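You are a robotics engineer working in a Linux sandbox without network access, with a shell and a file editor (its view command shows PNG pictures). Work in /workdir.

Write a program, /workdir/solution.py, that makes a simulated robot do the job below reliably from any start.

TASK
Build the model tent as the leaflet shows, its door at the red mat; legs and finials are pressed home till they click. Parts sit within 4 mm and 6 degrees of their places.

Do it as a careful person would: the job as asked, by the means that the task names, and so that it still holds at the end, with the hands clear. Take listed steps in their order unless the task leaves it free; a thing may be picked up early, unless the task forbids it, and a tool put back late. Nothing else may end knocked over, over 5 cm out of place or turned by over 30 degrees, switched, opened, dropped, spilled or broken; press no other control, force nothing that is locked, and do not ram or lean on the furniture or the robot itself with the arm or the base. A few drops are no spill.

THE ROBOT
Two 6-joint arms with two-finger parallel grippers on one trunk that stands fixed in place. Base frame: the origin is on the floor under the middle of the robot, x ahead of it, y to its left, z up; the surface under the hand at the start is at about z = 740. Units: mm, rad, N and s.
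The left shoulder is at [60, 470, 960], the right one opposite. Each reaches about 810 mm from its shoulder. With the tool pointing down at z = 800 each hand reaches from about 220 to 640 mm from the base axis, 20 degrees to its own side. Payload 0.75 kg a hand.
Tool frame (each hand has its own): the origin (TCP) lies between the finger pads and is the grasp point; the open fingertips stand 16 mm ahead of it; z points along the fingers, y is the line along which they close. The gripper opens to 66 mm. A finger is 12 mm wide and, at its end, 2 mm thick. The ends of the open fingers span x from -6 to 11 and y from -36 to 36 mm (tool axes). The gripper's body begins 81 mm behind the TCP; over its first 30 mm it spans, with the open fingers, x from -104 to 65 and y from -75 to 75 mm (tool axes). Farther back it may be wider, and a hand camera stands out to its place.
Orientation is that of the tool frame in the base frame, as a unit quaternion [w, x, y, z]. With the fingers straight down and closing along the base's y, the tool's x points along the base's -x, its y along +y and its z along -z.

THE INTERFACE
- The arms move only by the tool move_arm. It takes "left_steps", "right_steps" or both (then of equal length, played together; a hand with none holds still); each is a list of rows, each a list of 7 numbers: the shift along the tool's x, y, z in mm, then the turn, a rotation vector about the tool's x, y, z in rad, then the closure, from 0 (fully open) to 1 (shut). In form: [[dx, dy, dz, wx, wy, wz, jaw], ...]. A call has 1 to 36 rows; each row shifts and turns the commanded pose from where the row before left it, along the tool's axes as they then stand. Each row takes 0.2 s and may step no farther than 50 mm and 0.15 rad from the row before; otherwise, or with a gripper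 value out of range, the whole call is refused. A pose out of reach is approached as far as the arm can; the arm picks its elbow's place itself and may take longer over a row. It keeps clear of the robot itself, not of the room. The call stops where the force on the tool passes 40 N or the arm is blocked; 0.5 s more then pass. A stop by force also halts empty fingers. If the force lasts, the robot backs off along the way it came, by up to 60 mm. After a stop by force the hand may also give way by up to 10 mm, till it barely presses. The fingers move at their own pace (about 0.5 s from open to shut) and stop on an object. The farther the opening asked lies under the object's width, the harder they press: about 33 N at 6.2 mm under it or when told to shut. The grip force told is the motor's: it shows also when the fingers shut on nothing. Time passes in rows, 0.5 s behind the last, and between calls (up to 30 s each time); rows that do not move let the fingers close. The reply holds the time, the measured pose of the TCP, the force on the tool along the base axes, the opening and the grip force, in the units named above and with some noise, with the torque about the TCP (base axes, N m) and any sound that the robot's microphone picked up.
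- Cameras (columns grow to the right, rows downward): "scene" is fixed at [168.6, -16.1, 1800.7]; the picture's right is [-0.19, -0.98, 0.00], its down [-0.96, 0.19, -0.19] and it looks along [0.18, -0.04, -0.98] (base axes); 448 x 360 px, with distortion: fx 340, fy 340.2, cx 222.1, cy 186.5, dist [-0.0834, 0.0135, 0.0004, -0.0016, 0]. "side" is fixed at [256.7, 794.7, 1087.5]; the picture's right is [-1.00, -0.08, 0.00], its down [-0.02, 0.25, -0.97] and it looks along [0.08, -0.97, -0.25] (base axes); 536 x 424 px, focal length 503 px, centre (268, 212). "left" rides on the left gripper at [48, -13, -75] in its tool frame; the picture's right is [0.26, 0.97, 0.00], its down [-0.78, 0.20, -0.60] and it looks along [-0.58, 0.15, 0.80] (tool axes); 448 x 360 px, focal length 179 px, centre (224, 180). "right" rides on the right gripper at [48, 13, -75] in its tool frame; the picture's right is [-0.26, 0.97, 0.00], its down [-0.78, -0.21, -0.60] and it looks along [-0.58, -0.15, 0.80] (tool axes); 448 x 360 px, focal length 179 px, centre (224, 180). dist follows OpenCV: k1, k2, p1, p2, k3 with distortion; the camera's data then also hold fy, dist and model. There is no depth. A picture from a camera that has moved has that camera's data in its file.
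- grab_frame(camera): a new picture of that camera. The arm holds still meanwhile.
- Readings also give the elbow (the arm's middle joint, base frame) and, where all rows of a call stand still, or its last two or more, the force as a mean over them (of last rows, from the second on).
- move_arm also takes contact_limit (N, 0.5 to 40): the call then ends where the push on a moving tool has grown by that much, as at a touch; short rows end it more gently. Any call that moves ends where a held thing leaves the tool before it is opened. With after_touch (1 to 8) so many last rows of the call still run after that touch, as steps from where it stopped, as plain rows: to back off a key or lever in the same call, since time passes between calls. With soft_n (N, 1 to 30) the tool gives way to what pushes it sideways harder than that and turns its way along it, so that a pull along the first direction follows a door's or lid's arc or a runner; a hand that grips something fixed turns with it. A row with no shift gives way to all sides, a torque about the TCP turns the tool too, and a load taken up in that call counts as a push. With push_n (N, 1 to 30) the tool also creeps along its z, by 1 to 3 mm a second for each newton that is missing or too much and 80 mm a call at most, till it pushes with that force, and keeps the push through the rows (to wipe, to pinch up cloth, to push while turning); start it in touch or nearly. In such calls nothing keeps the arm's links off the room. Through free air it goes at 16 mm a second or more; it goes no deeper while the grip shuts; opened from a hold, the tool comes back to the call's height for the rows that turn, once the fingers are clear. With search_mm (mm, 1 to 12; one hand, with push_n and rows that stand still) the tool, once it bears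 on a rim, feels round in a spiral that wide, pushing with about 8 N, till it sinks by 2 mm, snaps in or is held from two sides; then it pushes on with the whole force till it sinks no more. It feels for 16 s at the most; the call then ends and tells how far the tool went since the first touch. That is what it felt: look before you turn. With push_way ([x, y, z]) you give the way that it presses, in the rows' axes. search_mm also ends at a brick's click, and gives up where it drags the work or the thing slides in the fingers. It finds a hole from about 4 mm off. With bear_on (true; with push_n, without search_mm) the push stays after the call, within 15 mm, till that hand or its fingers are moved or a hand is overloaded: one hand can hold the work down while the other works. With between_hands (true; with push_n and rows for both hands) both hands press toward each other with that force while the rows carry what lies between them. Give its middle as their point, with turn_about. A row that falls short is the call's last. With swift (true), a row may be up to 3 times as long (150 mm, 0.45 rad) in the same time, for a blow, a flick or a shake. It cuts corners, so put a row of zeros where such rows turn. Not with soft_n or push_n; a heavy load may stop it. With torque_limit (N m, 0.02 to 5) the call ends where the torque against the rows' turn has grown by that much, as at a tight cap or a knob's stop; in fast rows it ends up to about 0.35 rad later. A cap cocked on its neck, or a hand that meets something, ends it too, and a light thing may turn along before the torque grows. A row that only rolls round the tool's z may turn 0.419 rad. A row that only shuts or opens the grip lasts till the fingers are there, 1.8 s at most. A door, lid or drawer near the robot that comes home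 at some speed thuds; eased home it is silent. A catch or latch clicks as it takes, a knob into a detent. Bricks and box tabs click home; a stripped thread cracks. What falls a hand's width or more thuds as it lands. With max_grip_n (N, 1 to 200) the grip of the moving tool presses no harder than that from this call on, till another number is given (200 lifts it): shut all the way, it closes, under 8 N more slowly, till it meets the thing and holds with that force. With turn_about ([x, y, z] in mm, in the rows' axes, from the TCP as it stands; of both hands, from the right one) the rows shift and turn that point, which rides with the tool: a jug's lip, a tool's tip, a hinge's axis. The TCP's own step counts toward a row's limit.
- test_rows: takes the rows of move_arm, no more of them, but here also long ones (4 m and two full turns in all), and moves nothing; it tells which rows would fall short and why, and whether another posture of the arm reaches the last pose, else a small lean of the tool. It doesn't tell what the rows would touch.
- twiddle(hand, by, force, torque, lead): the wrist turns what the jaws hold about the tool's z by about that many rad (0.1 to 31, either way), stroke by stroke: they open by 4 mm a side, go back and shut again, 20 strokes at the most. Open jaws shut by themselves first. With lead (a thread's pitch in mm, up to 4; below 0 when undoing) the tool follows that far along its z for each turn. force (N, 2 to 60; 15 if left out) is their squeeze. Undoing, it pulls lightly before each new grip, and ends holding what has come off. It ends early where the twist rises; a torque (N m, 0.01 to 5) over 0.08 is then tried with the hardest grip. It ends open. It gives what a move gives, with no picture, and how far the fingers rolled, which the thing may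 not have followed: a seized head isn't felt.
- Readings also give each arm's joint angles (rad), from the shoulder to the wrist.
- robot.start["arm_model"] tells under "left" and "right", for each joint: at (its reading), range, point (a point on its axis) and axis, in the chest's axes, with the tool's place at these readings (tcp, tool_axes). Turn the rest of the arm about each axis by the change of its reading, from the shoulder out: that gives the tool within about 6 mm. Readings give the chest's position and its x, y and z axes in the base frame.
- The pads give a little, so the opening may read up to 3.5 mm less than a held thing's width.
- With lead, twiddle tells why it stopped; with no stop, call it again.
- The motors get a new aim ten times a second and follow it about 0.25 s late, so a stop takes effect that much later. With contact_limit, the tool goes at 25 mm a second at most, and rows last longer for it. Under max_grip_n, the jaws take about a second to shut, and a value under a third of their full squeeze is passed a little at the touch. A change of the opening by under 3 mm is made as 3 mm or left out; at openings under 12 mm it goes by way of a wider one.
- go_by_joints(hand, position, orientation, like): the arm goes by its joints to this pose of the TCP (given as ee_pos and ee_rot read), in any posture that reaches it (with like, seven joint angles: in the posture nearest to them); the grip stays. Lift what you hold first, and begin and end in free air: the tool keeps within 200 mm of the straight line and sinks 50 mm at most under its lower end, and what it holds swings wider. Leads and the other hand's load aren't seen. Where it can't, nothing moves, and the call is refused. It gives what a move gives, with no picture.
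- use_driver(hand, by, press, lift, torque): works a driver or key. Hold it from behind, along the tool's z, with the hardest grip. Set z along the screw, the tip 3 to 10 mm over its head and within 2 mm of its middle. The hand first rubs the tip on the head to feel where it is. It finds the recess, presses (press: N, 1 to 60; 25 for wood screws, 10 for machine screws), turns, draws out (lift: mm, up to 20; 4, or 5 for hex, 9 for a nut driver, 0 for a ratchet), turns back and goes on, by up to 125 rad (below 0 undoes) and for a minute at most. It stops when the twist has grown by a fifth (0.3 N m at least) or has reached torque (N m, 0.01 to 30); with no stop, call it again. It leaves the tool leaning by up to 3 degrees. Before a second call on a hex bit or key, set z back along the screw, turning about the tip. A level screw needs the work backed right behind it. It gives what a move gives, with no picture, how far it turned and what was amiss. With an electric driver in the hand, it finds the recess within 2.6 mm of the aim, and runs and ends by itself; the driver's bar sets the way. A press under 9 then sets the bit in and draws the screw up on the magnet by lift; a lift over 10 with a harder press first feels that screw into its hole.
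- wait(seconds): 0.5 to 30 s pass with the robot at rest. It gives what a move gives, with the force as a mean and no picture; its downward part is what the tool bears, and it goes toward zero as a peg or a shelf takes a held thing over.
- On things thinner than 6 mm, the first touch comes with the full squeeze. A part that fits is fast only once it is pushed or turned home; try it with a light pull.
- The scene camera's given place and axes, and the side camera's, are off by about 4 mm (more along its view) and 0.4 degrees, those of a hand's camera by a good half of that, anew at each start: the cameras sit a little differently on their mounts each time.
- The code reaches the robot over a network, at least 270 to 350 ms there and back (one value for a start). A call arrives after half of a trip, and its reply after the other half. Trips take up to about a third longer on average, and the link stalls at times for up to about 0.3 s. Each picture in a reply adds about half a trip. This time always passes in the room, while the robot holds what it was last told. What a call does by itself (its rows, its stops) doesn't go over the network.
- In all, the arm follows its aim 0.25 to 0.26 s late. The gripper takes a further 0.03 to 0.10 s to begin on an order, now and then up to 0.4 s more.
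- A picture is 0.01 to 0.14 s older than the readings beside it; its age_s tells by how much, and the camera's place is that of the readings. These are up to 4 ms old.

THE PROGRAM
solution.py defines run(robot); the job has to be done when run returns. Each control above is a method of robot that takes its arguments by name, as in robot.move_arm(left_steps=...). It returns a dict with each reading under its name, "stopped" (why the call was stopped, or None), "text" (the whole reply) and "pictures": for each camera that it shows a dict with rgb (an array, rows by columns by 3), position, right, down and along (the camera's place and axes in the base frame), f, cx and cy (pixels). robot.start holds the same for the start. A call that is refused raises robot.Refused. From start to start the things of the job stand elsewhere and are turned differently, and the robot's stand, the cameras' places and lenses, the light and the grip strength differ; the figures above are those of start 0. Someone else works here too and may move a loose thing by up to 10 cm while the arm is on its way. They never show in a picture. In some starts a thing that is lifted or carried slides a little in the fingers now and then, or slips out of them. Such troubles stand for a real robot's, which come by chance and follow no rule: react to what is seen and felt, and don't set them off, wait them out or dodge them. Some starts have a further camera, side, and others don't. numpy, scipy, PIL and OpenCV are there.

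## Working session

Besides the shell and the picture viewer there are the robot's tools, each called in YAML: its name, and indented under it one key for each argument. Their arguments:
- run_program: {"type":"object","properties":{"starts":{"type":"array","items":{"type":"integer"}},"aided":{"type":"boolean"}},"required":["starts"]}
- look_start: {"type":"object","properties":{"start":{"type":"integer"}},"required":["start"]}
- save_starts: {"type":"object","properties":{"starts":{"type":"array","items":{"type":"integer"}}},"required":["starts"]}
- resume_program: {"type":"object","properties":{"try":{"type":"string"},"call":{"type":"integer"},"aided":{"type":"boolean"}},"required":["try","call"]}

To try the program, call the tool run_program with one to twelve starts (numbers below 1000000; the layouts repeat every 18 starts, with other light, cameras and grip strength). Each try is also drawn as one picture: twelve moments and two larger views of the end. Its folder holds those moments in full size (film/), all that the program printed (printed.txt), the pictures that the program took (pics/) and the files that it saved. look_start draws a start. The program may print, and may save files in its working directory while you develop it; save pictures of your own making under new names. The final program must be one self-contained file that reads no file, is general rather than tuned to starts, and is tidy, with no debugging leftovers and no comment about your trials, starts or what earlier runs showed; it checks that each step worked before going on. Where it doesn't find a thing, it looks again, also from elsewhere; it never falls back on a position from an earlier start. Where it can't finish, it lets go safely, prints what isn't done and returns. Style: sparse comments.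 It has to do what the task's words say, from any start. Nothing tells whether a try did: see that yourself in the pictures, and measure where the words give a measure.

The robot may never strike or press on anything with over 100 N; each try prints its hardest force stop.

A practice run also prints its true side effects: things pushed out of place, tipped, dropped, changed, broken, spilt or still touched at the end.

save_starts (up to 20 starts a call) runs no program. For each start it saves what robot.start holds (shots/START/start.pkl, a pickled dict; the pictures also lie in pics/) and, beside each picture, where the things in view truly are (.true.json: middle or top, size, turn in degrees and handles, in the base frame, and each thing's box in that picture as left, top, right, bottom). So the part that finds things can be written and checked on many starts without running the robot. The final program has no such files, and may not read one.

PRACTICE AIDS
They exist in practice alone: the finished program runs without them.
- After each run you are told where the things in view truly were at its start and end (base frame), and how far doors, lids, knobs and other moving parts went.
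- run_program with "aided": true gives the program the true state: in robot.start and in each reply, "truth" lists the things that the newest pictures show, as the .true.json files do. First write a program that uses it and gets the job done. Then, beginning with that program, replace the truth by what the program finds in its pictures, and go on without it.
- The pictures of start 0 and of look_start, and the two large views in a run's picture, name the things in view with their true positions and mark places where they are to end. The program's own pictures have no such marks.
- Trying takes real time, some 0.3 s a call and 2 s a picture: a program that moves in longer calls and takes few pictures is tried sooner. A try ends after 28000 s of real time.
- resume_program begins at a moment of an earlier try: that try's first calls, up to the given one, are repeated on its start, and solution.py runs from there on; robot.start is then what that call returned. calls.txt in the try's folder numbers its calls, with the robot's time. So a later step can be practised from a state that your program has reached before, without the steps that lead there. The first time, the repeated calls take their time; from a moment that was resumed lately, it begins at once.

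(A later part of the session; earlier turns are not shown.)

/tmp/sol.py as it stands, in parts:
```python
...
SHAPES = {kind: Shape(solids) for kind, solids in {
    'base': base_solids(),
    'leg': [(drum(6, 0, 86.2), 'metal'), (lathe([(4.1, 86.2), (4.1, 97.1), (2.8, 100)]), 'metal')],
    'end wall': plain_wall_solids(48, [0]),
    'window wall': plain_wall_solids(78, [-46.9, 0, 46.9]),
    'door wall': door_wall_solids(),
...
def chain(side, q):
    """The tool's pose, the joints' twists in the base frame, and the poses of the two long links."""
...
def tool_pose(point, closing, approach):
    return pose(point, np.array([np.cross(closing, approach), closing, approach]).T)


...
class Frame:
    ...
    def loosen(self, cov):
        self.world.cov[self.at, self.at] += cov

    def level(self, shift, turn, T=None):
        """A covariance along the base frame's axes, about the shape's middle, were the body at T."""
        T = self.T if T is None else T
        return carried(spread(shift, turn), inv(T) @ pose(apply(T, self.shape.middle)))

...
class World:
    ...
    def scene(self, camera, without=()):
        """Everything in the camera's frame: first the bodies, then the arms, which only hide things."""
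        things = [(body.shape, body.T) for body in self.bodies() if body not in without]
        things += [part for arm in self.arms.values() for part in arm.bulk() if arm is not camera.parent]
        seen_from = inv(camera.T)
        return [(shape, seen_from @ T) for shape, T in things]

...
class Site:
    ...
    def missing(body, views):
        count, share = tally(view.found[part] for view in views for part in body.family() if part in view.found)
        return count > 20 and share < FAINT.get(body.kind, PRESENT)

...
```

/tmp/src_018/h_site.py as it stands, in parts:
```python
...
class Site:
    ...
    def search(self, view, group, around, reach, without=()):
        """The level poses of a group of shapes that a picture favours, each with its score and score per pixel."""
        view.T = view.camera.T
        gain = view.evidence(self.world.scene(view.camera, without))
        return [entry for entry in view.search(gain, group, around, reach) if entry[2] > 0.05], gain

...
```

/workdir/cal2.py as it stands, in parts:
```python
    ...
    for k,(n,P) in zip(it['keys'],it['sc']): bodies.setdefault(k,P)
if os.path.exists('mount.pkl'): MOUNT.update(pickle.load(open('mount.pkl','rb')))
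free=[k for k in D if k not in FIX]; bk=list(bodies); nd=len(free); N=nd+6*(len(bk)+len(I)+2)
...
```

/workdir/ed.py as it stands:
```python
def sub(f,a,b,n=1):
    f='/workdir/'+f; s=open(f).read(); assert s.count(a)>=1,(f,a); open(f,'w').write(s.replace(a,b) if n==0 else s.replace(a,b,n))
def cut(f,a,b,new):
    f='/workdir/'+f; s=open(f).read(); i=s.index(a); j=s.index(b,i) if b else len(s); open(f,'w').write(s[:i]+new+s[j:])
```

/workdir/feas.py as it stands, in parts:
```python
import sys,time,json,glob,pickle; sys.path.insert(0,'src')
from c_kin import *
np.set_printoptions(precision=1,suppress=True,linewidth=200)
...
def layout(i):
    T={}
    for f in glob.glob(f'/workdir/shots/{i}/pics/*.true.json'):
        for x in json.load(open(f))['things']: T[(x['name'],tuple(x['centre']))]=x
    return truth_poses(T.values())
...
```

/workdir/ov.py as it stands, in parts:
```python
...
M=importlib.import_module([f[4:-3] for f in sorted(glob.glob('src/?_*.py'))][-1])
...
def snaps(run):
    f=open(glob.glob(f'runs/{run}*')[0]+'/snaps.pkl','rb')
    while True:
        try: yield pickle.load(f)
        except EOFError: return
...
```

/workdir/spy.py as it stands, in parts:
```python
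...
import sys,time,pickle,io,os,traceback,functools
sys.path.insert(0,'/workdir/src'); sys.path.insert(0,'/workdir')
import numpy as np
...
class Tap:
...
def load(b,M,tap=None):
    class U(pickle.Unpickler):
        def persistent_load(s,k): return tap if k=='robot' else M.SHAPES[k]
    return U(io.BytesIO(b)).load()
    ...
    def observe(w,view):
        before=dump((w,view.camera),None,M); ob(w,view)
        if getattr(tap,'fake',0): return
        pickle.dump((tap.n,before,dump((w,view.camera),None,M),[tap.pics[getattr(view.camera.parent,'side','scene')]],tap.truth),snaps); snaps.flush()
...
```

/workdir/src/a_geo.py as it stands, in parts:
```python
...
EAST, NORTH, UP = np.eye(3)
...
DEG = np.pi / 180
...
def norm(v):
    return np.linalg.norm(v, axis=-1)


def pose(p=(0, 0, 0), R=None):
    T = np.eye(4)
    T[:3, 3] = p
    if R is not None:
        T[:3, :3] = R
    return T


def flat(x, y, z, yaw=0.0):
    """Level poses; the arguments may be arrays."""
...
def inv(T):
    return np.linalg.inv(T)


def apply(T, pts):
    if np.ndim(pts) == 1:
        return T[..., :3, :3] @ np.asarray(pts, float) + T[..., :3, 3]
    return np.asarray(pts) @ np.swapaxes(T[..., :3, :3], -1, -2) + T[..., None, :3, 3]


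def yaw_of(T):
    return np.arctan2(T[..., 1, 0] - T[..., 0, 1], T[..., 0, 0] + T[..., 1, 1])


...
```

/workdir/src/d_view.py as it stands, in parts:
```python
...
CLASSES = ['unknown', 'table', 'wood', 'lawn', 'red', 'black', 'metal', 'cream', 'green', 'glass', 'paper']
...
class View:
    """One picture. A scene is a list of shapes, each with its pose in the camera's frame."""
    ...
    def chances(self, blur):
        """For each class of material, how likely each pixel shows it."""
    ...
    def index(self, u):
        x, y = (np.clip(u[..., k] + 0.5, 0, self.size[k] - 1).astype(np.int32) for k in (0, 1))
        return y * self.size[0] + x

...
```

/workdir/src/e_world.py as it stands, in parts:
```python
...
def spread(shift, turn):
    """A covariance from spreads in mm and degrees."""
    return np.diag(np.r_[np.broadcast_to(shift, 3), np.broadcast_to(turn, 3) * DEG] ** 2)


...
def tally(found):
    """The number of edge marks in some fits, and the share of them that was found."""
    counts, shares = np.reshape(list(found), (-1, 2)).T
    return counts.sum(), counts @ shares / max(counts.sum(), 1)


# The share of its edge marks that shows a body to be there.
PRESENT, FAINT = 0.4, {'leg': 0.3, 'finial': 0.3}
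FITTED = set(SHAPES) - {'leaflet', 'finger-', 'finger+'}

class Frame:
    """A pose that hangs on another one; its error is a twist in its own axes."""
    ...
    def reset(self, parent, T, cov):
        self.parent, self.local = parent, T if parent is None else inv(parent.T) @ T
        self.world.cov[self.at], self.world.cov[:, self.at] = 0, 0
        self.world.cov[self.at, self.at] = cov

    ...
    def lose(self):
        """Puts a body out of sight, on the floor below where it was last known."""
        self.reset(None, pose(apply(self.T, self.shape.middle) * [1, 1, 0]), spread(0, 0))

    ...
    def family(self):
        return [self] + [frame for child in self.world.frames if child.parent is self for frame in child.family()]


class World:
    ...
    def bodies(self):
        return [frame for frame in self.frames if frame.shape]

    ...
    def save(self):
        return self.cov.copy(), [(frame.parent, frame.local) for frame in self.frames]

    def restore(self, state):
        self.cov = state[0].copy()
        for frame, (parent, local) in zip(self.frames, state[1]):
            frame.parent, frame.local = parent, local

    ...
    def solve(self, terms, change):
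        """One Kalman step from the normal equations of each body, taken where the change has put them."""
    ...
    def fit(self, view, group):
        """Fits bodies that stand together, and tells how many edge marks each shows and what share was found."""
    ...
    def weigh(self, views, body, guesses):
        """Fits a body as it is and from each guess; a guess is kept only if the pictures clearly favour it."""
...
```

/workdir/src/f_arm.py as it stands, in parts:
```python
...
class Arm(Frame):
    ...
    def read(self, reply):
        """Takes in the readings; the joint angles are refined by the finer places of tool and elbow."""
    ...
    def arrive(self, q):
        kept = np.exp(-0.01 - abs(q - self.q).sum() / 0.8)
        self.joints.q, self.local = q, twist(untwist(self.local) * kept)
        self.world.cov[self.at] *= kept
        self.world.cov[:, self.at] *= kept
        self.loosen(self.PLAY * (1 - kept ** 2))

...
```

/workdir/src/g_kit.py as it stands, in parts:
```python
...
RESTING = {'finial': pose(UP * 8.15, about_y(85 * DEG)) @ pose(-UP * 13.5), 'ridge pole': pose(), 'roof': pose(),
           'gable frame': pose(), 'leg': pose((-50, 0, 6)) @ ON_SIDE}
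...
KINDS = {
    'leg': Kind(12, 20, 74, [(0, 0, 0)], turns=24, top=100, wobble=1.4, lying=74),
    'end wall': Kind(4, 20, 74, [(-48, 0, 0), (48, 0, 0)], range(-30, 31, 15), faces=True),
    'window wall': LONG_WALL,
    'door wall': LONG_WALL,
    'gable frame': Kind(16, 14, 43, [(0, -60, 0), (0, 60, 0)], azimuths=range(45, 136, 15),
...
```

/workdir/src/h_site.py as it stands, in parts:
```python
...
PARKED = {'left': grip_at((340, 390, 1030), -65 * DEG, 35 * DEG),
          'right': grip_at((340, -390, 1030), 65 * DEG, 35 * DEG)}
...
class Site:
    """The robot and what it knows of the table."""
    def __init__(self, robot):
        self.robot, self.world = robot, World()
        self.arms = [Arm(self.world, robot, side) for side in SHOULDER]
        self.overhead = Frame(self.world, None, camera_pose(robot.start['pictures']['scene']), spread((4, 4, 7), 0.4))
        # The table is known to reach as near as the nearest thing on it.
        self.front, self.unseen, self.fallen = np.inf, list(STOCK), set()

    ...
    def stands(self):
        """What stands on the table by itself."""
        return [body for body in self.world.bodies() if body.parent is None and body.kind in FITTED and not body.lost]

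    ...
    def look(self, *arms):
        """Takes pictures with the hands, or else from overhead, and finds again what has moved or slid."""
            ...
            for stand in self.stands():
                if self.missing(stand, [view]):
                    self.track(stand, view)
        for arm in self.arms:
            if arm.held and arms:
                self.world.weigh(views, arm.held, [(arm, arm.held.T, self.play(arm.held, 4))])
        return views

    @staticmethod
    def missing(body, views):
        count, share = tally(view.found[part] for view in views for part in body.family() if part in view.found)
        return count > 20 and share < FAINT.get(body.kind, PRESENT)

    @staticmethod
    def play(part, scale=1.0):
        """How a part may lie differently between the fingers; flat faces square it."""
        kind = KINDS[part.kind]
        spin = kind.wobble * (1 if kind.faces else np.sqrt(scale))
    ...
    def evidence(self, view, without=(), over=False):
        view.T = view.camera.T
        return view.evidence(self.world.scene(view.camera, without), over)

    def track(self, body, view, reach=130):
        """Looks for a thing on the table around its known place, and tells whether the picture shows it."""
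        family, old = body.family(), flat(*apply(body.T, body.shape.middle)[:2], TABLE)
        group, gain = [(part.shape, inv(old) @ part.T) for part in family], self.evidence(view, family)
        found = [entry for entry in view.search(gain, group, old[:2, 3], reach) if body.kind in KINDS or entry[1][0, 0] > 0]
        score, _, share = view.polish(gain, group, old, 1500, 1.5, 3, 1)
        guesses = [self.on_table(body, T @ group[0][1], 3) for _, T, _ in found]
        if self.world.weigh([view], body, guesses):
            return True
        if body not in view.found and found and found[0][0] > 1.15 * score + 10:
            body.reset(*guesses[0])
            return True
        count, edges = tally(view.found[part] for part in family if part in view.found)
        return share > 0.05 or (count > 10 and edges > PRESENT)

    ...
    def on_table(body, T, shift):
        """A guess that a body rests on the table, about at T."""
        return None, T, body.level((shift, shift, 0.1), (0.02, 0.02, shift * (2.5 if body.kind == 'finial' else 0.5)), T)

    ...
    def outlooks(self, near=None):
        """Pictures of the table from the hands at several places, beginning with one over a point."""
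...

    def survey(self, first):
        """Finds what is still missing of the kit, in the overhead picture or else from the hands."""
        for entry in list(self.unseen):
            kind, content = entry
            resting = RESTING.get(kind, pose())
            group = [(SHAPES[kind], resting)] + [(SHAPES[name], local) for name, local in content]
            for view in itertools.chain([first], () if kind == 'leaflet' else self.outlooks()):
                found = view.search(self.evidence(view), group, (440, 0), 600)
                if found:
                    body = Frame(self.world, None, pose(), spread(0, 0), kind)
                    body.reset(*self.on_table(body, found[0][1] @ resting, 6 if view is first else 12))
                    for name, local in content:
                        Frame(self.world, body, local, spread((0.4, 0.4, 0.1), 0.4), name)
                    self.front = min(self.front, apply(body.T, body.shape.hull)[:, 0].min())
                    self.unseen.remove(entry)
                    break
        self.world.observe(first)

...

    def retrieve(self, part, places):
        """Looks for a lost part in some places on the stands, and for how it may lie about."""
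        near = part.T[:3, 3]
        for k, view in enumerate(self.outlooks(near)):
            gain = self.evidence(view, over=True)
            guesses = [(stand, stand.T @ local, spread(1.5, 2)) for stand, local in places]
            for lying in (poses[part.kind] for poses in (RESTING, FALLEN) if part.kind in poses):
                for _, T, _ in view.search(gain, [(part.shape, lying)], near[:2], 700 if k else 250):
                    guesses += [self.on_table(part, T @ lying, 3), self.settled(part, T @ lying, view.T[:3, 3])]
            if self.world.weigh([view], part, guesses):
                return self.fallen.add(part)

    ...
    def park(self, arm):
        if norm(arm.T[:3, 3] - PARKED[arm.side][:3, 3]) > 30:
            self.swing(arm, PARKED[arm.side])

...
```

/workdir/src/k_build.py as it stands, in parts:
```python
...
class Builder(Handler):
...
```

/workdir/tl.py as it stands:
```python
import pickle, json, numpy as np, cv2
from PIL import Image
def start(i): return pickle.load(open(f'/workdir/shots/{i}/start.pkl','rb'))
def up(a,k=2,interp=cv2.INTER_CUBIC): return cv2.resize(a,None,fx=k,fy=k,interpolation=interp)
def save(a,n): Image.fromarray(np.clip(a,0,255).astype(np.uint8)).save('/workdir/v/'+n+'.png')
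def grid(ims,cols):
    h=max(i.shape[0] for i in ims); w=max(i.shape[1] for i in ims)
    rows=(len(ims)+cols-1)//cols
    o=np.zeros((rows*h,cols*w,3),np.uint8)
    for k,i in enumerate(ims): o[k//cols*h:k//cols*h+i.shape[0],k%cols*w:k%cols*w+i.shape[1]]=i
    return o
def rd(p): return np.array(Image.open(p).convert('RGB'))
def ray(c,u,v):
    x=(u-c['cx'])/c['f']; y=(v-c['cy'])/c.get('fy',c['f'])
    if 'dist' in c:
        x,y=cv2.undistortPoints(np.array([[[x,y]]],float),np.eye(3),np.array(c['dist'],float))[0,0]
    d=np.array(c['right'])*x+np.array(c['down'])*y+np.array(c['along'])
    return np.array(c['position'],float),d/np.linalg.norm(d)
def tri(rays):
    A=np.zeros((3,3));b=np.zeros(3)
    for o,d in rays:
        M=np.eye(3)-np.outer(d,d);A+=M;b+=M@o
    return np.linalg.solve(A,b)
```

```bash
cd /workdir; python - <<'E'
from ed import *
sub('src/e_world.py','''# The share of its edge marks that shows a body to be there.
PRESENT, FAINT = 0.4, {'leg': 0.3, 'finial': 0.3}
''','''# The share of its edge marks that shows a body to be there, and that leaves no doubt what it is.
PRESENT, FAINT, CERTAIN = 0.4, {'leg': 0.3, 'finial': 0.3}, 0.53
# How well its colours must agree, per pixel, to the same end.
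TELLING = 0.17
''')
sub('src/e_world.py','''        self.cov = state[0].copy()
''','''        self.cov, self.frames = state[0].copy(), self.frames[:len(state[1])]
''')
cut('src/h_site.py','        if self.world.weigh([view], body, guesses):','    @staticmethod\n    def on_table','''        moved = self.world.weigh([view], body, guesses)
        if body not in view.found and found and found[0][0] > 1.15 * score + 10 and found[0][2] > TELLING:
            body.reset(*guesses[0])
            moved = True
        count, edges = tally(view.found[part] for part in family if part in view.found)
        return edges > FAINT.get(body.kind, CERTAIN) if count > 30 else moved or share > TELLING

''')
cut('src/h_site.py','    def survey(self, first):','    def retrieve','''    def discover(self, view, kind, content):
        """Looks all over the table for a thing and what it holds, and tells whether the picture shows it."""
        resting, before = RESTING.get(kind, pose()), self.world.save()
        group = [(SHAPES[kind], resting)] + [(SHAPES[name], local) for name, local in content]
        for _, T, share in view.search(self.evidence(view), group, (440, 0), 600)[:1]:
            body = Frame(self.world, None, pose(), spread(0, 0), kind)
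            body.reset(*self.on_table(body, T @ resting, 6 if view.camera is self.overhead else 12))
            for name, local in content:
                Frame(self.world, body, local, spread((0.4, 0.4, 0.1), 0.4), name)
            if share > TELLING and (kind in ('leaflet', 'finial')
                                    or tally(self.world.fit(view, body.family()).values())[1] > CERTAIN):
                self.front = min(self.front, apply(body.T, body.shape.hull)[:, 0].min())
                return True
        self.world.restore(before)
        return False

    def survey(self, first):
        """Finds what is still missing of the kit, in the overhead picture or else from the hands."""
        for view in itertools.chain([first], self.outlooks()):
            self.unseen = [entry for entry in self.unseen if not self.discover(view, *entry)]
            if all(kind == 'leaflet' for kind, _ in self.unseen):
                break

    def review(self):
        """Parks the hands and checks where everything stands."""
        for arm in self.arms:
            self.park(arm)
        first, = self.look()
        for stand in self.stands():
            if stand not in self.fallen and not self.track(stand, first) and stand.family()[-1].kind in KINDS:
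                views = enumerate(self.outlooks(stand.T[:3, 3]))
                if not any(self.track(stand, view, 900 if k else 250) for k, view in views) and stand.kind in KINDS:
                    stand.lose()
        self.survey(first)

''')
E
cat > sv3.py <<'E'
"""offline survey: start pictures, or the pictures of a run"""
import sys,pickle,json,glob,time; sys.path.insert(0,'src')
from k_build import *
from tl import rd
exec(open('feas.py').read().split('PINCH=')[0].replace('from c_kin import *',''))
def pic(p): d=json.load(open(p+'.json')); d['rgb']=rd(p+'.png'); return d
class R:
    def grab_frame(s,camera): return {'pictures':{camera:s.next}}
for a in sys.argv[1:]:
    run=not a.isdigit(); n=int(a.split('start')[-1]); truth=layout(n%18)
    r=R(); r.start=pickle.load(open(f'shots/{n%18}/start.pkl','rb'))
    if run:
        for c in('scene','left','right'): r.start['pictures'][c]=pic(f'{a}/pics/000_{c}')
    s=Builder(r)
    if run:
        for arm in s.arms: arm.mount=inv(tool_pose((0,0,0),NORTH,UP))@tool_pose((0,0,0),NORTH,UP)@MOUNTS[arm.side] if 0 else pickle.load(open('mount.pkl','rb')).get(arm.side,arm.mount) if 0 else Builder(type('R',(),{'start':pickle.load(open(f'shots/{n%18}/start.pkl','rb'))})).world.arms[arm.side].mount; arm.camera.local=arm.mount; arm.arrive(arm.solve(PARKED[arm.side]))
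        files=sorted(f[:-4] for f in glob.glob(f'{a}/pics/0[0-2]*.png') if '/000_' not in f); P=[pic(f) for f in files]; C=[f.split('_')[-1] for f in files]
    else: C=['scene','left','right']; P=[r.start['pictures'][c] for c in C]
    used=[]
    def views():
        for c,p in zip(C[1:6],P[1:6]): r.next=p; used.append(c[0]); yield s.look(s.world.arms[c])[0]
    s.outlooks=views; r.next=P[0]; t=time.time()
    od=Site.discover; log=[]
    def disc(view,kind,content):
        ok=od(s,view,kind,content)
        if ok:
            b=[x for x in s.world.bodies() if x.kind==kind][-1]; mine=[T for k,T in truth if k==kind]
            if mine:
                T=min(mine,key=lambda T:norm(apply(T,b.shape.middle)-apply(b.T,b.shape.middle))); e=norm(apply(T,b.shape.middle)-apply(b.T,b.shape.middle)); y=(yaw_of(T)-yaw_of(b.T))/DEG; y=(y+180)%360-180 if kind in('base',) else (y+90)%180-90
                log.append(f'{kind[:4]}{len(used) or ""}:{e:.0f}/{y:.0f}'+('!!!' if e>25 else '') if kind!='finial' else f'fin{len(used) or ""}:{e:.0f}'+('!!!' if e>25 else ''))
            else: log.append(f'{kind[:4]}{len(used) or ""}@{b.T[:2,3].round()}')
        return ok
    s.discover=disc; s.survey(s.look()[0])
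    print(a[-12:],*log,'UNSEEN' if s.unseen else '',*[k for k,_ in s.unseen],''.join(used),f'{time.time()-t:.0f}s',flush=True)
E
(python sv3.py $(seq 0 17) > /tmp/sv_a.txt 2>&1 &) ; timeout 560 python sv3.py runs/020_* runs/019_* > /tmp/sv_b.txt 2>&1; cat /tmp/sv_?.txt
```

```text
0 leaf@[ 642. -118.] base:9/-0 roof:15/0 wall:13/0 gabl:14/-0 leg :14/-0 ridg:14/0 fin:17 fin:12   6s
1 leaf@[670.  51.] base:7/-0 gabl:6/-0 leg :7/-0 fin:7 fin:6 roof1:6/-0 ridg1:8/-1 wall2:8/0  lr 10s
2 leaf@[688. -50.] base:3/0 roof:3/0 gabl:2/-0 leg :1/-0 ridg:42/1!!! fin:4 fin:3 wall2:4/1  lr 9s
3 leaf@[696.  80.] base:14/-1 wall:15/-0 gabl:17/0 leg :16/0 ridg:17/0 fin:15 fin:19 roof1:16/-0  l 7s
4 base:8/-0 roof:9/-0 wall:7/0 gabl:8/-1 leg :7/-1 fin:6 fin:7 ridg2:4/-0 UNSEEN leaflet lr 9s
5 leaf@[655. -62.] base:5/-1 roof:3/-0 wall:5/-0 gabl:5/0 leg :4/-0 ridg:4/0 fin:2 fin1:7  l 7s
6 leaf@[688. 104.] base:6/0 roof:8/-0 wall:6/-0 gabl:6/-0 leg :6/-0 fin:5 fin:5 ridg2:5/0  lr 8s
7 leaf@[665. 110.] base:6/-0 roof:2/0 gabl:3/-1 leg :4/-0 fin:2 wall2:4/0 ridg2:3/-0 fin2:1  lr 10s
8 base:4/-1 roof:1/0 wall:4/0 gabl:2/0 ridg:3/-0 fin:9 fin:4 leg 1:4/-1 UNSEEN leaflet l 8s
9 leaf@[ 636. -100.] base:5/-0 roof:4/-0 gabl:6/-1 ridg:131/12!!! fin:9 leg 1:4/-1 fin1:7 wall2:5/-0  lr 10s
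10 leaf@[640. -24.] base:8/-0 gabl:8/-0 leg :6/0 ridg:9/0 fin:10 roof1:6/0 wall2:5/-0 fin2:3  lr 10s
11 leaf@[ 714. -116.] base:5/-0 roof:5/0 gabl:5/-0 leg :5/1 ridg:6/-0 fin:5 fin1:4 wall2:4/-1  lr 9s
12 leaf@[ 592. -150.] base:7/-0 roof:6/1 wall:6/0 gabl:7/0 leg :6/-0 ridg:6/0 fin:4 fin:6   6s
13 leaf@[682. -16.] base:11/-0 roof:11/0 wall:10/0 gabl:10/0 leg :9/0 ridg:8/-0 fin:9 fin1:9  l 7s
14 leaf@[636.  29.] base:3/0 wall:4/0 gabl:4/-0 leg :4/-0 fin:4 roof1:3/0 ridg1:4/-0 fin2:8  lr 10s
15 leaf@[ 648. -215.] base:10/-0 gabl:9/-0 leg :7/0 ridg:9/0 fin:11 fin:7 roof1:5/-0 wall2:6/-0  lr 8s
020_start103 leaf@[670. -12.] base:10/0 roof:10/0 wall:10/1 gabl:8/-0 leg :8/0 ridg:13/0 fin:11 fin:10   6s
020_start104 leaf@[647.  33.] base:9/0 roof:8/-0 wall:9/0 gabl:6/-0 leg :6/0 ridg:8/0 fin:10 fin:10   6s
020_start105 leaf@[ 604. -210.] base:10/-0 roof:12/-0 gabl:10/-0 leg :10/-0 ridg:9/1 fin:8 wall4:7/-0 fin4:6  lllr 12s
020_start106 leaf@[704.  87.] base:6/-1 roof:5/-0 wall:6/0 gabl:6/0 leg :6/-0 ridg:5/-0 fin:4 fin:1   6s
020_start109 leaf@[670.  16.] base:3/-0 roof:5/-0 wall:2/-0 gabl:4/-0 leg :2/-0 ridg:2/-0 fin:1 fin:2   6s
020_start110 leaf@[696. -56.] base:9/0 roof:10/0 wall:8/1 gabl:9/0 leg :8/-0 ridg:6/1 fin:6 fin:9   6s
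020_start113 leaf@[647. -64.] base:7/-1 roof:8/-1 wall:6/-1 gabl:7/0 leg :7/-0 ridg:7/0 fin:7 fin:8   6s
020_start114 leaf@[694. 110.] base:1/0 roof:1/-0 wall:1/-0 gabl:2/-0 leg :1/-0 ridg:1/0 fin:2 fin:6   6s
020_start116 base:11/-0 roof:12/0 wall:11/0 gabl:10/0 leg :11/-0 ridg:13/1 fin1:16 fin2:6 UNSEEN leaflet lr 10s
020_start118 leaf@[639.  -2.] base:6/-1 roof:9/-0 wall:3/-1 gabl:8/-1 leg :6/-1 ridg:3/-0 fin:7 fin:5   6s
020_start119 base:7/0 roof:7/0 wall:8/0 gabl:9/0 leg :8/0 ridg:9/-0 fin:7 fin2:8 UNSEEN leaflet lr 9s
020_start125 base:12/-0 roof:14/0 wall:10/-0 gabl:14/-0 leg :13/0 ridg:11/0 fin:13 fin:12 UNSEEN leaflet  6s
/019_start39 leaf@[711. 109.] base:8/-1 roof:7/-0 wall:8/0 gabl:7/-0 leg :7/0 ridg:8/1 fin:8 fin1:5  l 7s
/019_start58 base:10/0 roof:12/-0 wall:7/1 gabl:10/-0 leg :8/-0 ridg:4/1 fin:6 fin:6 UNSEEN leaflet  6s
/019_start61 leaf@[668. 115.] base:12/-0 roof:12/-0 wall:12/0 gabl:11/-1 leg :10/-0 ridg:10/-0 fin:8 fin:11   6s
/019_start63 leaf@[ 625. -110.] base:12/-0 roof:12/0 gabl:12/-1 leg :11/-1 ridg:11/0 fin:11 fin:13 wall1:11/4  l 7s
/019_start64 leaf@[636.   2.] base:12/-1 roof:13/0 wall:12/-0 gabl:12/-0 leg :12/0 ridg:12/-0 fin:12 fin:12   6s
/019_start65 leaf@[707. -96.] base:10/-1 roof:13/-0 wall:9/-1 gabl:10/-1 ridg:6/-1 fin:12 fin:13 leg 1:8/0  l 7s
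/019_start66 leaf@[ 604. -148.] base:9/0 roof:9/1 wall:9/0 gabl:9/0 leg :7/0 ridg:7/0 fin:7 fin:7   6s
/019_start71 base:3/0 roof:4/1 wall:3/1 gabl:3/0 leg :2/1 ridg:2/0 fin:4 fin:9 UNSEEN leaflet  6s
```

```bash
cd /workdir; cat /tmp/sv_a.txt | tail -2; cat runs/020_start118/printed.txt; grep -n "" runs/020_start118/calls.txt | sed -n '1,3p'; ls runs/020_start118/pics | grep scene.png; rm -f v/*; python - <<'E'
from tl import *
import glob
ims=[rd(f'runs/020_start{n}/pics/004_scene.png') for n in (116,119,125)]+[rd(f'runs/019_start{n}/pics/004_scene.png') for n in (58,71)]+[rd('shots/4/pics/000_scene.png')]
save(grid(ims,3),'a')
E
```

```text
16 leaf@[688. 101.] roof:15/0 gabl:13/1 leg :12/-0 ridg:15/1 fin:13 fin:12 base1:15/0 wall2:12/0  lr 7s
17 base:9/0 gabl:7/0 leg :9/1 ridg:13/0 fin:14 roof1:7/1 wall2:8/0 fin2:8 UNSEEN leaflet lr 8s
Setback: the roof has moved
Setback: the fingers closed to 0 mm on the roof
The tent is built.
1:1 2.4 s go_by_joints
2:2 5.2 s go_by_joints
3:3 5.5 s grab_frame
000_scene.png
004_scene.png
520_scene.png
```

View /workdir/v/a.png

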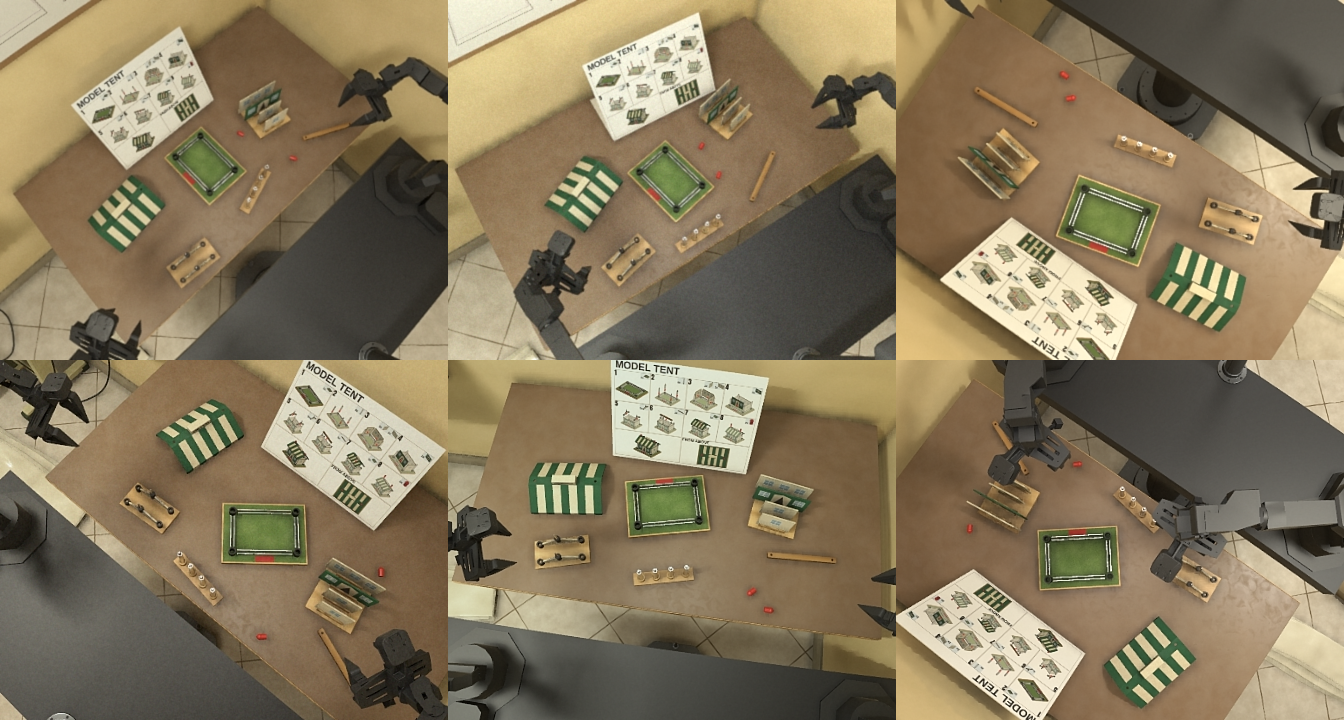

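```bash
cd /workdir; rm -f v/*; ls runs/020_start118/pics | grep png | awk -F_ '$1>485 && $1<545' | tr '\n' ' '; python - <<'E'
from tl import *
import glob,os
F=[f for f in sorted(glob.glob('runs/020_start118/pics/*.png')) if 495<int(os.path.basename(f)[:3])<530][-9:]
ims=[]
for f in F:
    a=rd(f).copy(); cv2.putText(a,os.path.basename(f),(5,20),0,.6,(255,255,0),2); ims.append(a)
save(grid(ims,3),'a')
E
```

```text
486_left.png 487_right.png 493_left.png 494_right.png 504_left.png 505_right.png 509_left.png 511_left.png 514_left.png 516_left.png 520_scene.png 522_left.png 524_left.png 526_left.png 528_left.png 531_left.png 535_right.png 536_left.png 538_right.png 539_left.png 
```

View /workdir/v/a.png

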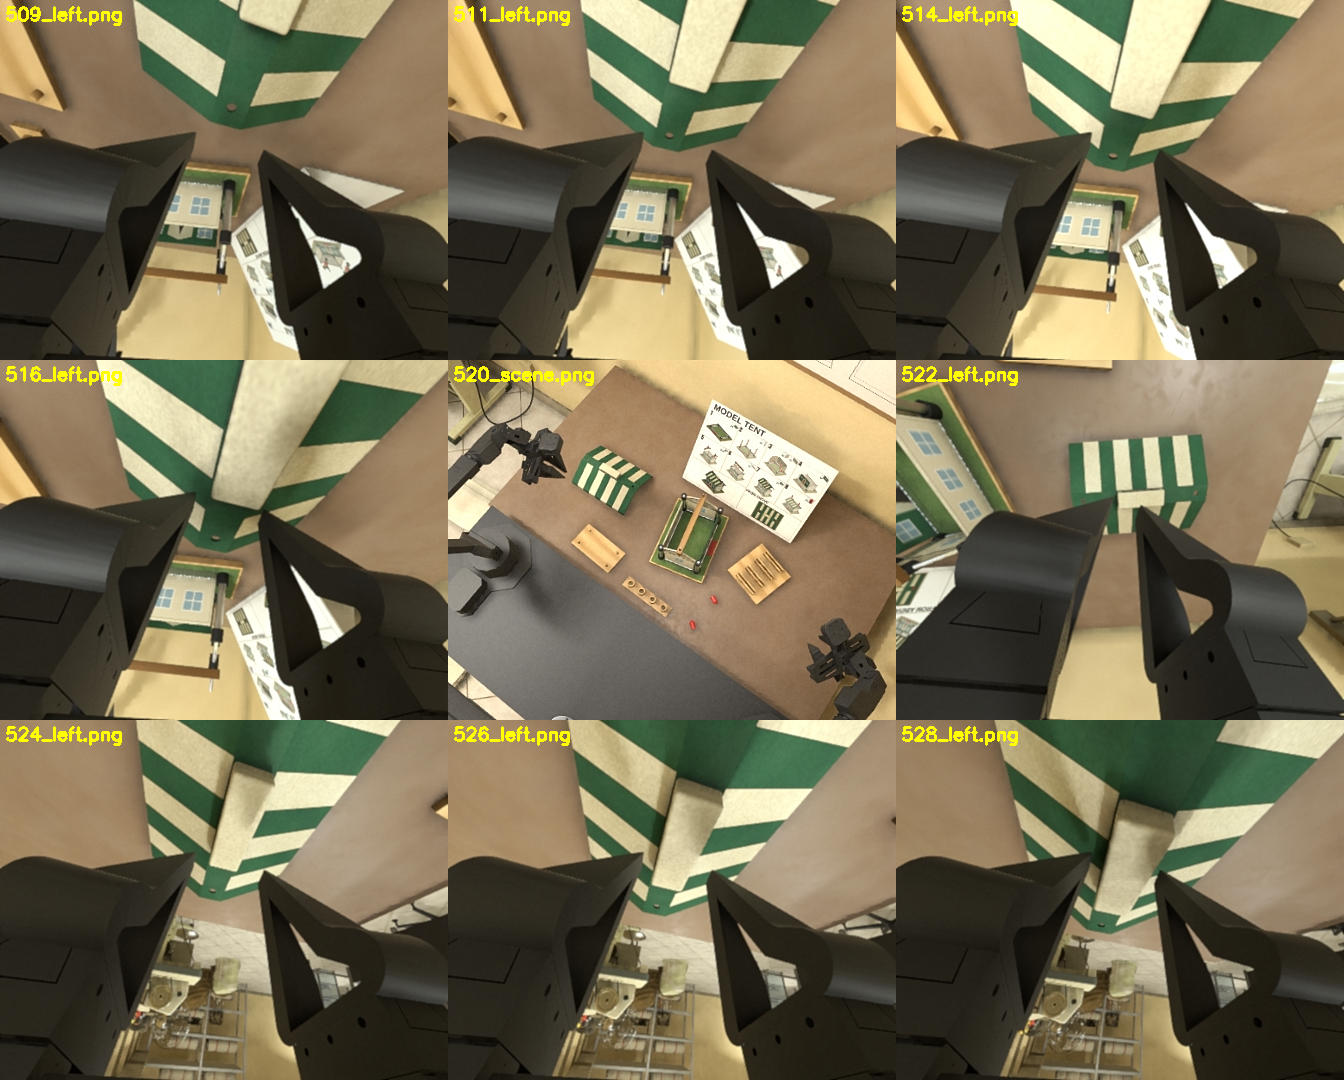

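```bash
cd /workdir; python - <<'E'
from ed import *
cut('src/h_site.py','    def discover(self','    def review','''    def discover(self, view, demand, kind, content):
        """Looks all over the table for a thing and what it holds, and tells whether the picture shows it."""
        resting, before = RESTING.get(kind, pose()), self.world.save()
        group = [(SHAPES[kind], resting)] + [(SHAPES[name], local) for name, local in content]
        for _, T, share in view.search(self.evidence(view), group, (440, 0), 600)[:1]:
            body = Frame(self.world, None, pose(), spread(0, 0), kind)
            body.reset(*self.on_table(body, T @ resting, 6 if view.camera is self.overhead else 12))
            for name, local in content:
                Frame(self.world, body, local, spread((0.4, 0.4, 0.1), 0.4), name)
            if kind == 'leaflet':
                return True
            if share > TELLING if kind == 'finial' else (
                    share > demand and tally(self.world.fit(view, body.family()).values())[1] > CERTAIN):
                self.front = min(self.front, apply(body.T, body.shape.hull)[:, 0].min())
                return True
        self.world.restore(before)
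        return False

    def survey(self, first):
        """Finds what is missing of the kit, from overhead and from the hands; half-hidden things wait for better views."""
        more = (view for outlook in self.outlooks() for view in (outlook, *self.look()))
        for k, view in enumerate(itertools.chain([first], more)):
            self.unseen = [entry for entry in self.unseen if not self.discover(view, 0.4 * 0.9 ** k, *entry)]
            self.unseen = [entry for entry in self.unseen if entry[0] != 'leaflet']
            if not self.unseen:
                break

''')
E
sed -i 's/def disc(view,kind,content):/def disc(view,demand,kind,content):/; s/ok=od(s,view,kind,content)/ok=od(s,view,demand,kind,content)/; s/yield s.look(s.world.arms\[c\])\[0\]/v=s.look(s.world.arms[c])[0]; r.next=P[0]; yield v/' sv3.py
(python sv3.py $(seq 0 17) > /tmp/sv_a.txt 2>&1 &) ; timeout 560 python sv3.py runs/020_* runs/019_* > /tmp/sv_b.txt 2>&1; sleep 15; cat /tmp/sv_?.txt | sed 's/leaf@\[[^]]*\]/L/; s/\/-\?[01] / /g'; grep -n "PICK\|look" runs/019_start58/log.txt | grep -A4 "PICK.*roof"
```

```text
0 L base:9 wall:9 gabl:9 leg :10 ridg:10 fin:16 fin:8 roof1:8  l 7s
1 L base:7 gabl:5 leg :6 fin:7 fin:5 ridg1:8 wall1:7 UNSEEN roof lr 10s
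2 L base:3 roof:4 leg :2 fin:4 fin:5 gabl1:3 wall2:4 ridg2:4  lr 11s
3 L wall:16 gabl:18 leg :16 fin:15 fin:17 roof1:14 ridg1:13 base2:10  lr 10s
4 L base:8 roof:9 wall:8 leg :7 fin:8 fin:7 gabl1:7 ridg2:5  lr 10s
5 L base:4 roof:3 wall:5 gabl:4 leg :4 ridg:3 fin:1 fin1:6  l 7s
6 L base:6 wall:6 gabl:7 leg :6 fin:4 fin:7 roof1:5 ridg2:5  lr 9s
7 L base:6 gabl:4 fin:2 roof1:2 leg 1:4 wall2:4 ridg2:3 fin2:2  lr 14s
8 L base:2 roof:1 wall:3 ridg:3 fin:1 fin:3 gabl1:1 leg 1:3  l 8s
9 L base:5 roof:4 fin:7 gabl1:3 leg 1:3 fin1:4 wall2:4 ridg2:3  lr 12s
10 L base:9 gabl:9 ridg:10 fin:9 roof1:7 wall1:9 leg 1:6 fin2:3  lr 12s
11 L base:5 roof:4 gabl:5 leg :5 ridg:4 fin:1 fin1:5 wall1:6  l 8s
12 L base:8 roof:6 wall:6 gabl:8 leg :7 ridg:7 fin:9 fin:8   6s
13 L wall:11 gabl:11 leg :10 ridg:9 fin:11 base1:9 fin1:8 roof1:9  l 9s
14 L base:2 gabl:3 leg :3 fin:4 roof1:2 wall1:4 ridg2:3 fin2:4  lr 13s
15 L base:10 gabl:10 ridg:11 fin:11 fin:9 roof1:5 wall2:6 leg 2:4  lr 10s
020_start103 L base:10 roof:10 wall:10 gabl:8 leg :8 ridg:13 fin:11 fin:10   5s
020_start104 L base:9 roof:8 wall:9 gabl:6 leg :6 ridg:8 fin:10 fin:10   6s
020_start105 L base:10 roof:12 gabl:10 ridg:8 fin:9 leg 1:8 wall4:7 fin4:7  lllr 16s
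020_start106 L base:6 roof:5 wall:6 gabl:5 leg :5 ridg:4 fin:5 fin1:7  l 8s
020_start109 L base:4 roof:6 wall:3 gabl:5 leg :3 ridg:3 fin:2 fin:1   6s
020_start110 L base:9 roof:10 wall:8 gabl:9 leg :8 ridg:6 fin:6 fin:7   6s
020_start113 L base:6 roof:9 wall:7 gabl:7 leg :7 ridg:7 fin:7 fin:9   6s
020_start114 L base:2 roof:1 wall:2 gabl:2 leg :1 ridg:2 fin:1 fin:1   6s
020_start116 L base:11 roof:12 wall:11 gabl:9 leg :11 ridg:14 fin:14 fin2:8  lr 9s
020_start118 L base:6 roof:9 wall:3 gabl:8 leg :6 ridg:3 fin:7 fin:6   6s
020_start119 L base:8 roof:7 wall:9 gabl:9 leg :8 ridg:9 fin:9 fin1:5  l 7s
020_start125 base:11 roof:13 wall:9 gabl:14 leg :13 ridg:11 fin:10 fin:15   6s
/019_start39 L base:8 roof:7 wall:8 gabl:6 ridg:8 leg 1:4 fin1:9 fin1:4  l 8s
/019_start58 L base:11 roof:13 wall:8 gabl:12 leg :9 fin:7 fin:7 ridg1:6  l 8s
/019_start61 L base:11 roof:12 wall:12 gabl:12 ridg:12 fin:9 fin:14 leg 1:10  l 7s
/019_start63 L base:12 roof:12 gabl:11 leg :11 ridg:11 fin:10 fin:12 wall1:8  l 8s
/019_start64 L base:12 roof:12 wall:11 gabl:11 leg :12 ridg:12 fin:11 fin:11   6s
/019_start65 L base:10 roof:13 wall:9 gabl:11 ridg:7 fin:10 fin:15 leg 1:8  l 8s
/019_start66 L base:9 roof:9 wall:9 gabl:9 leg :8 ridg:8 fin:10 fin:10   6s
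/019_start71 base:4 roof:4 wall:3 gabl:4 leg :2 ridg:2 fin:5 fin:3   6s
357: 397 PICK left roof [16. -0. 79.] tilt25 t=990 real=1336 cpu=49
360: 402   look l:roof649/78 | roof[-1.   2.3  0.4]t0/0
362: 404   look l:roof694/78 | roof[-1.   2.3  0.4]t0/0
364: 406   look l:roof702/77 | roof[-1.   2.3  0.4]t0/0
366: 409   look l:roof671/77 | roof[-1.7  1.9  0.2]t0/0
```

```bash
cd /workdir; grep -n "leaflet" src/*.py; rm -f v/*; cat > /tmp/lf.py <<'E'
import sys,pickle,json,glob; sys.path.insert(0,'/workdir/src'); sys.path.insert(0,'/workdir')
from k_build import *
from tl import *
def pic(p): d=json.load(open(p+'.json')); d['rgb']=rd(p+'.png'); return d
ims=[]
for a in sorted(glob.glob('runs/020_*')+glob.glob('runs/019_*')):
    n=int(a.split('start')[-1]); r=type('R',(),{})(); r.start=pickle.load(open(f'shots/{n%18}/start.pkl','rb')); p=pic(a+'/pics/004_scene'); r.start['pictures']['scene']=p
    s=Builder(r)
    for arm in s.arms: arm.arrive(arm.solve(PARKED[arm.side]))
    v=View(p,s.overhead); s.world.observe(v); g=s.evidence(v); f=v.search(g,[(SHAPES['leaflet'],pose())],(440,0),600)
    print(n,[(round(x[2],2),x[1][:2,3].round(),round(yaw_of(x[1])/DEG)) for x in f[:1]])
    if n in(71,125,116,103): c=v.chances(0); ims+=[p['rgb'],(np.dstack([c[CLASSES.index('paper')],c[CLASSES.index('cream')],(g[1]==0)*.4])*255).astype(np.uint8)]
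save(grid(ims,4),'a')
E
python /tmp/lf.py
```

```text
src/b_shapes.py:148:    'leaflet': [(box((0, 2), 205, (0,)) + box((135, 137), 205, (268,)), 'paper')],
src/e_world.py:31:FITTED = set(SHAPES) - {'leaflet', 'finger-', 'finger+'}
src/g_kit.py:14:STOCK = [('leaflet', []), ('base', []), ('roof', []),
src/h_site.py:126:            if kind == 'leaflet':
src/h_site.py:140:            self.unseen = [entry for entry in self.unseen if entry[0] != 'leaflet']
39 [(np.float64(0.19), array([708., 103.]), 2)]
58 [(np.float64(0.1), array([726., -99.]), -2)]
61 [(np.float64(0.31), array([666., 120.]), 2)]
63 [(np.float64(0.45), array([ 628., -119.]), -5)]
64 [(np.float64(0.43), array([636.,  -4.]), 2)]
65 [(np.float64(0.18), array([ 702., -100.]), 1)]Traceback (most recent call last):
  File "/tmp/lf.py", line 7, in <module>
    n=int(a.split('start')[-1]); r=type('R',(),{})(); r.start=pickle.load(open(f'shots/{n%18}/start.pkl','rb')); p=pic(a+'/pics/004_scene'); r.start['pictures']['scene']=p
                                                                                                                   ~~~^^^^^^^^^^^^^^^^^^^^^
  File "/tmp/lf.py", line 4, in pic
    def pic(p): d=json.load(open(p+'.json')); d['rgb']=rd(p+'.png'); return d
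                            ~~~~^^^^^^^^^^^
FileNotFoundError: [Errno 2] No such file or directory: 'runs/019_start66/pics/004_scene.json'
```

View /workdir/v/a.png

```text
The path /workdir/v/a.png does not exist. Please provide a valid path.
```

```bash
cd /workdir; sed -i "s#p=pic(a+'/pics/004_scene')#p=pic(sorted(glob.glob(a+'/pics/*_scene.png'))[1][:-4])#; s/round(x\[2\],2)/float(round(x[2],2))/" /tmp/lf.py; python /tmp/lf.py | tail -14; python - <<'E'
import json,glob
for i in (17,8,4,0):
  for f in glob.glob(f'/workdir/shots/{i}/pics/*scene.true.json'):
    print([ (t['name'],t['centre'],t.get('yaw')) for t in json.load(open(f))['things'] if 'leaf' in t['name']])
E
```

```text
66 [(0.56, array([ 604., -140.]), -1)]
71 [(0.08, array([742.,  82.]), -2)]
103 [(0.31, array([672., -32.]), 7)]
104 [(0.37, array([648.,  27.]), 7)]
105 [(0.59, array([ 600., -207.]), 4)]
106 [(0.21, array([706.,  96.]), -4)]
109 [(0.3, array([672.,  34.]), -4)]
110 [(0.21, array([694., -56.]), -3)]
113 [(0.35, array([647., -64.]), -2)]
114 [(0.25, array([694., 110.]), -5)]
116 [(0.08, array([749., -81.]), 0)]
118 [(0.44, array([645., -22.]), 8)]
119 [(0.17, array([ 715., -112.]), -2)]
125 [(0.13, array([728.,  50.]), -1)]
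[]
[]
[]
[]
```

View /workdir/v/a.png

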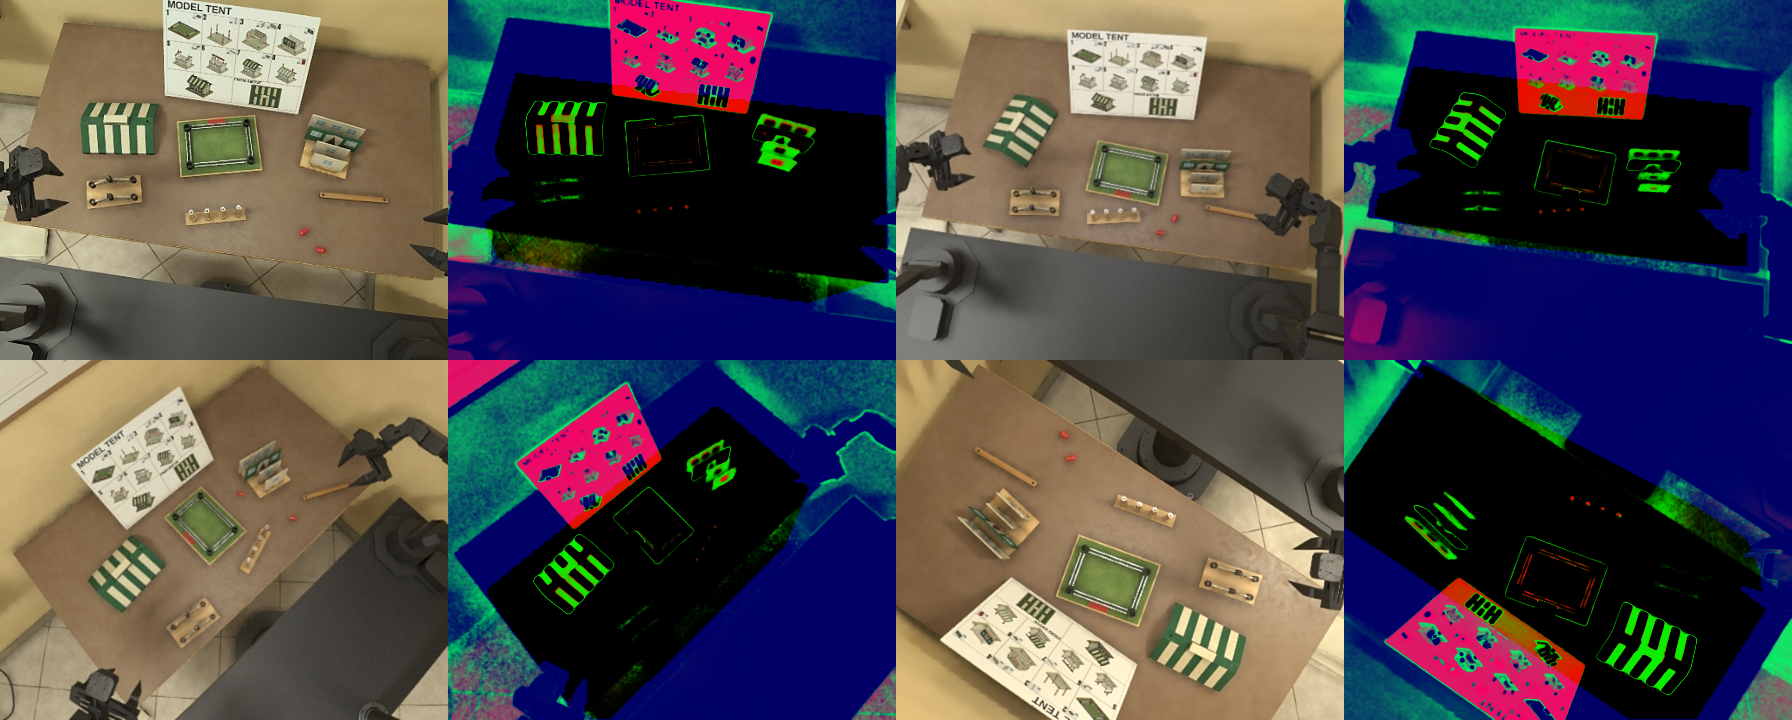

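```bash
cd /workdir; cat > t_mv.py <<'E'
"""displace the model of a stand before the first look of a pick; how well is it found again?"""
import sys,pickle,time,re,glob; sys.path.insert(0,'src')
import ov,spy,numpy as np
from ov import M
rng=np.random.default_rng(1); kinds=sys.argv[1].replace('_',' ').split(','); always=int(sys.argv[2])
for run in sys.argv[3:]:
    L=open(glob.glob(f'runs/{run}*')[0]+'/log.txt').read().split('\n'); jobs={}
    for i,l in enumerate(L):
        m=re.match(r' *\d+ PICK (left|right) ([a-z ]+) \[',l)
        if m and m[2] in kinds and m[2] not in [k for k,_ in jobs.values()]:
            ns=[int(x.split()[0]) for x in L[i:i+14] if ' look ' in x][:2]; jobs[ns[0]]=(m[2],ns)
    S={n:(b,a,p) for n,b,a,p,t in ov.snaps(run) if any(n in ns for _,ns in jobs.values())}
    for kind,ns in jobs.values():
        out=[]
        for trial in range(6):
            r,a=rng.uniform(15,100),rng.uniform(0,6.28); yaw=rng.uniform(-25,25)*(trial%2)*M.DEG; off=M.flat(r*np.cos(a),r*np.sin(a),0,yaw); res=''
            if trial==4: off=M.flat(rng.choice([-1,1])*rng.uniform(20,60),0,0)
            carry=None
            for n in ns:
                w,cam=spy.load(S[n][0],M); wa,_=spy.load(S[n][1],M); s=M.Builder.__new__(M.Builder); s.world=w; s.arms=list(w.arms.values()); s.fallen=set()
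                part=min((b for b in w.bodies() if b.kind==kind and (b.parent is None or b.parent.kind!='base')),key=lambda b:M.norm((b.T-cam.parent.T)[:3,3])); st=part.parent or part; good=wa.frames[w.frames.index(st)].T
                F=M.flat(*M.apply(st.T,st.shape.middle)[:2],740,M.yaw_of(st.T))
                st.local=F@off@M.inv(F)@st.T if carry is None else carry
                if carry is not None: st.loosen(st.level((1,1,0),(0,0,.5)))
                v=M.View(S[n][2][0],cam); w.observe(v); miss=s.missing(st,[v])
                if miss: s.track(st,v)
                elif always: s.track(st,v,always)
                carry=st.T; e=M.norm(M.apply(st.T,st.shape.middle)-M.apply(good,st.shape.middle)); y=((M.yaw_of(st.T)-M.yaw_of(good))/M.DEG+90)%180-90
                still=s.missing(st,[v]); bad=e>5 or abs(y)>5
                res+='.' if not bad else 'm' if still else f'X{e:.0f}'
                if still or not bad: break
            out.append(res)
        print(run,kind,*out,flush=True)
E
R="019_start39 019_start58 019_start61 019_start63 019_start65 019_start66 019_start71"
(python t_mv.py roof,ridge_pole 0 $R > /tmp/a.txt 2>&1 &) ; timeout 570 python t_mv.py roof,ridge_pole 130 $R > /tmp/b.txt 2>&1; paste /tmp/a.txt /tmp/b.txt
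```

```text
019_start39 ridge pole X16X16 X36X36 X12X12 X22X22 X25X25 X26X26	019_start39 ridge pole X16X16 X12X12 . X43X43 X25X25 X45X45
019_start39 roof . . . . . .	019_start39 roof . . . . . .
019_start58 ridge pole . . X58X58 . X23X23 .	019_start58 ridge pole X14X14 X13X13 X14X14 . X23X23 X24X24
019_start58 roof X48X48 . . . X44X47 .	019_start58 roof . . . . . .
019_start61 ridge pole X28X28 X14X14 X34X34 X35X35 X31X31 X15X15	019_start61 ridge pole . X42. X27X26 X5X5 X31X34 X21X18
019_start61 roof . . . . X50X48 .	019_start61 roof X47. X47. X47X48 X47. . .
019_start63 ridge pole m m m m X51X51 m	019_start63 ridge pole m X141X141 m m X21X21 m
019_start63 roof X72. X72. X72. X34X48 X72. X34X48	019_start63 roof X72. X72. X72. X72. X72. X72.
019_start65 ridge pole X31X29 m m m X46X46 m	019_start65 ridge pole X31X29 m m m X46X46 m
019_start65 roof . X48X48 . . X46X48 .	019_start65 roof . . . . . X48.
019_start66 ridge pole X59X60 m X84X84 m X59X58 X72X72	019_start66 ridge pole X61X61 m X64X64 X77X77 X10X10 X69X69
019_start66 roof X48X48 . . X48X48 X48X48 .	019_start66 roof . . X48. . X48. X48.
019_start71 ridge pole . . m X33X32 X44X44 X19X18	019_start71 ridge pole X10X10 X17X17 X39X12 X55X55 X44X44 X20X19
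019_start71 roof X47X48 . X47X48 . . .	019_start71 roof . . . . . .
```

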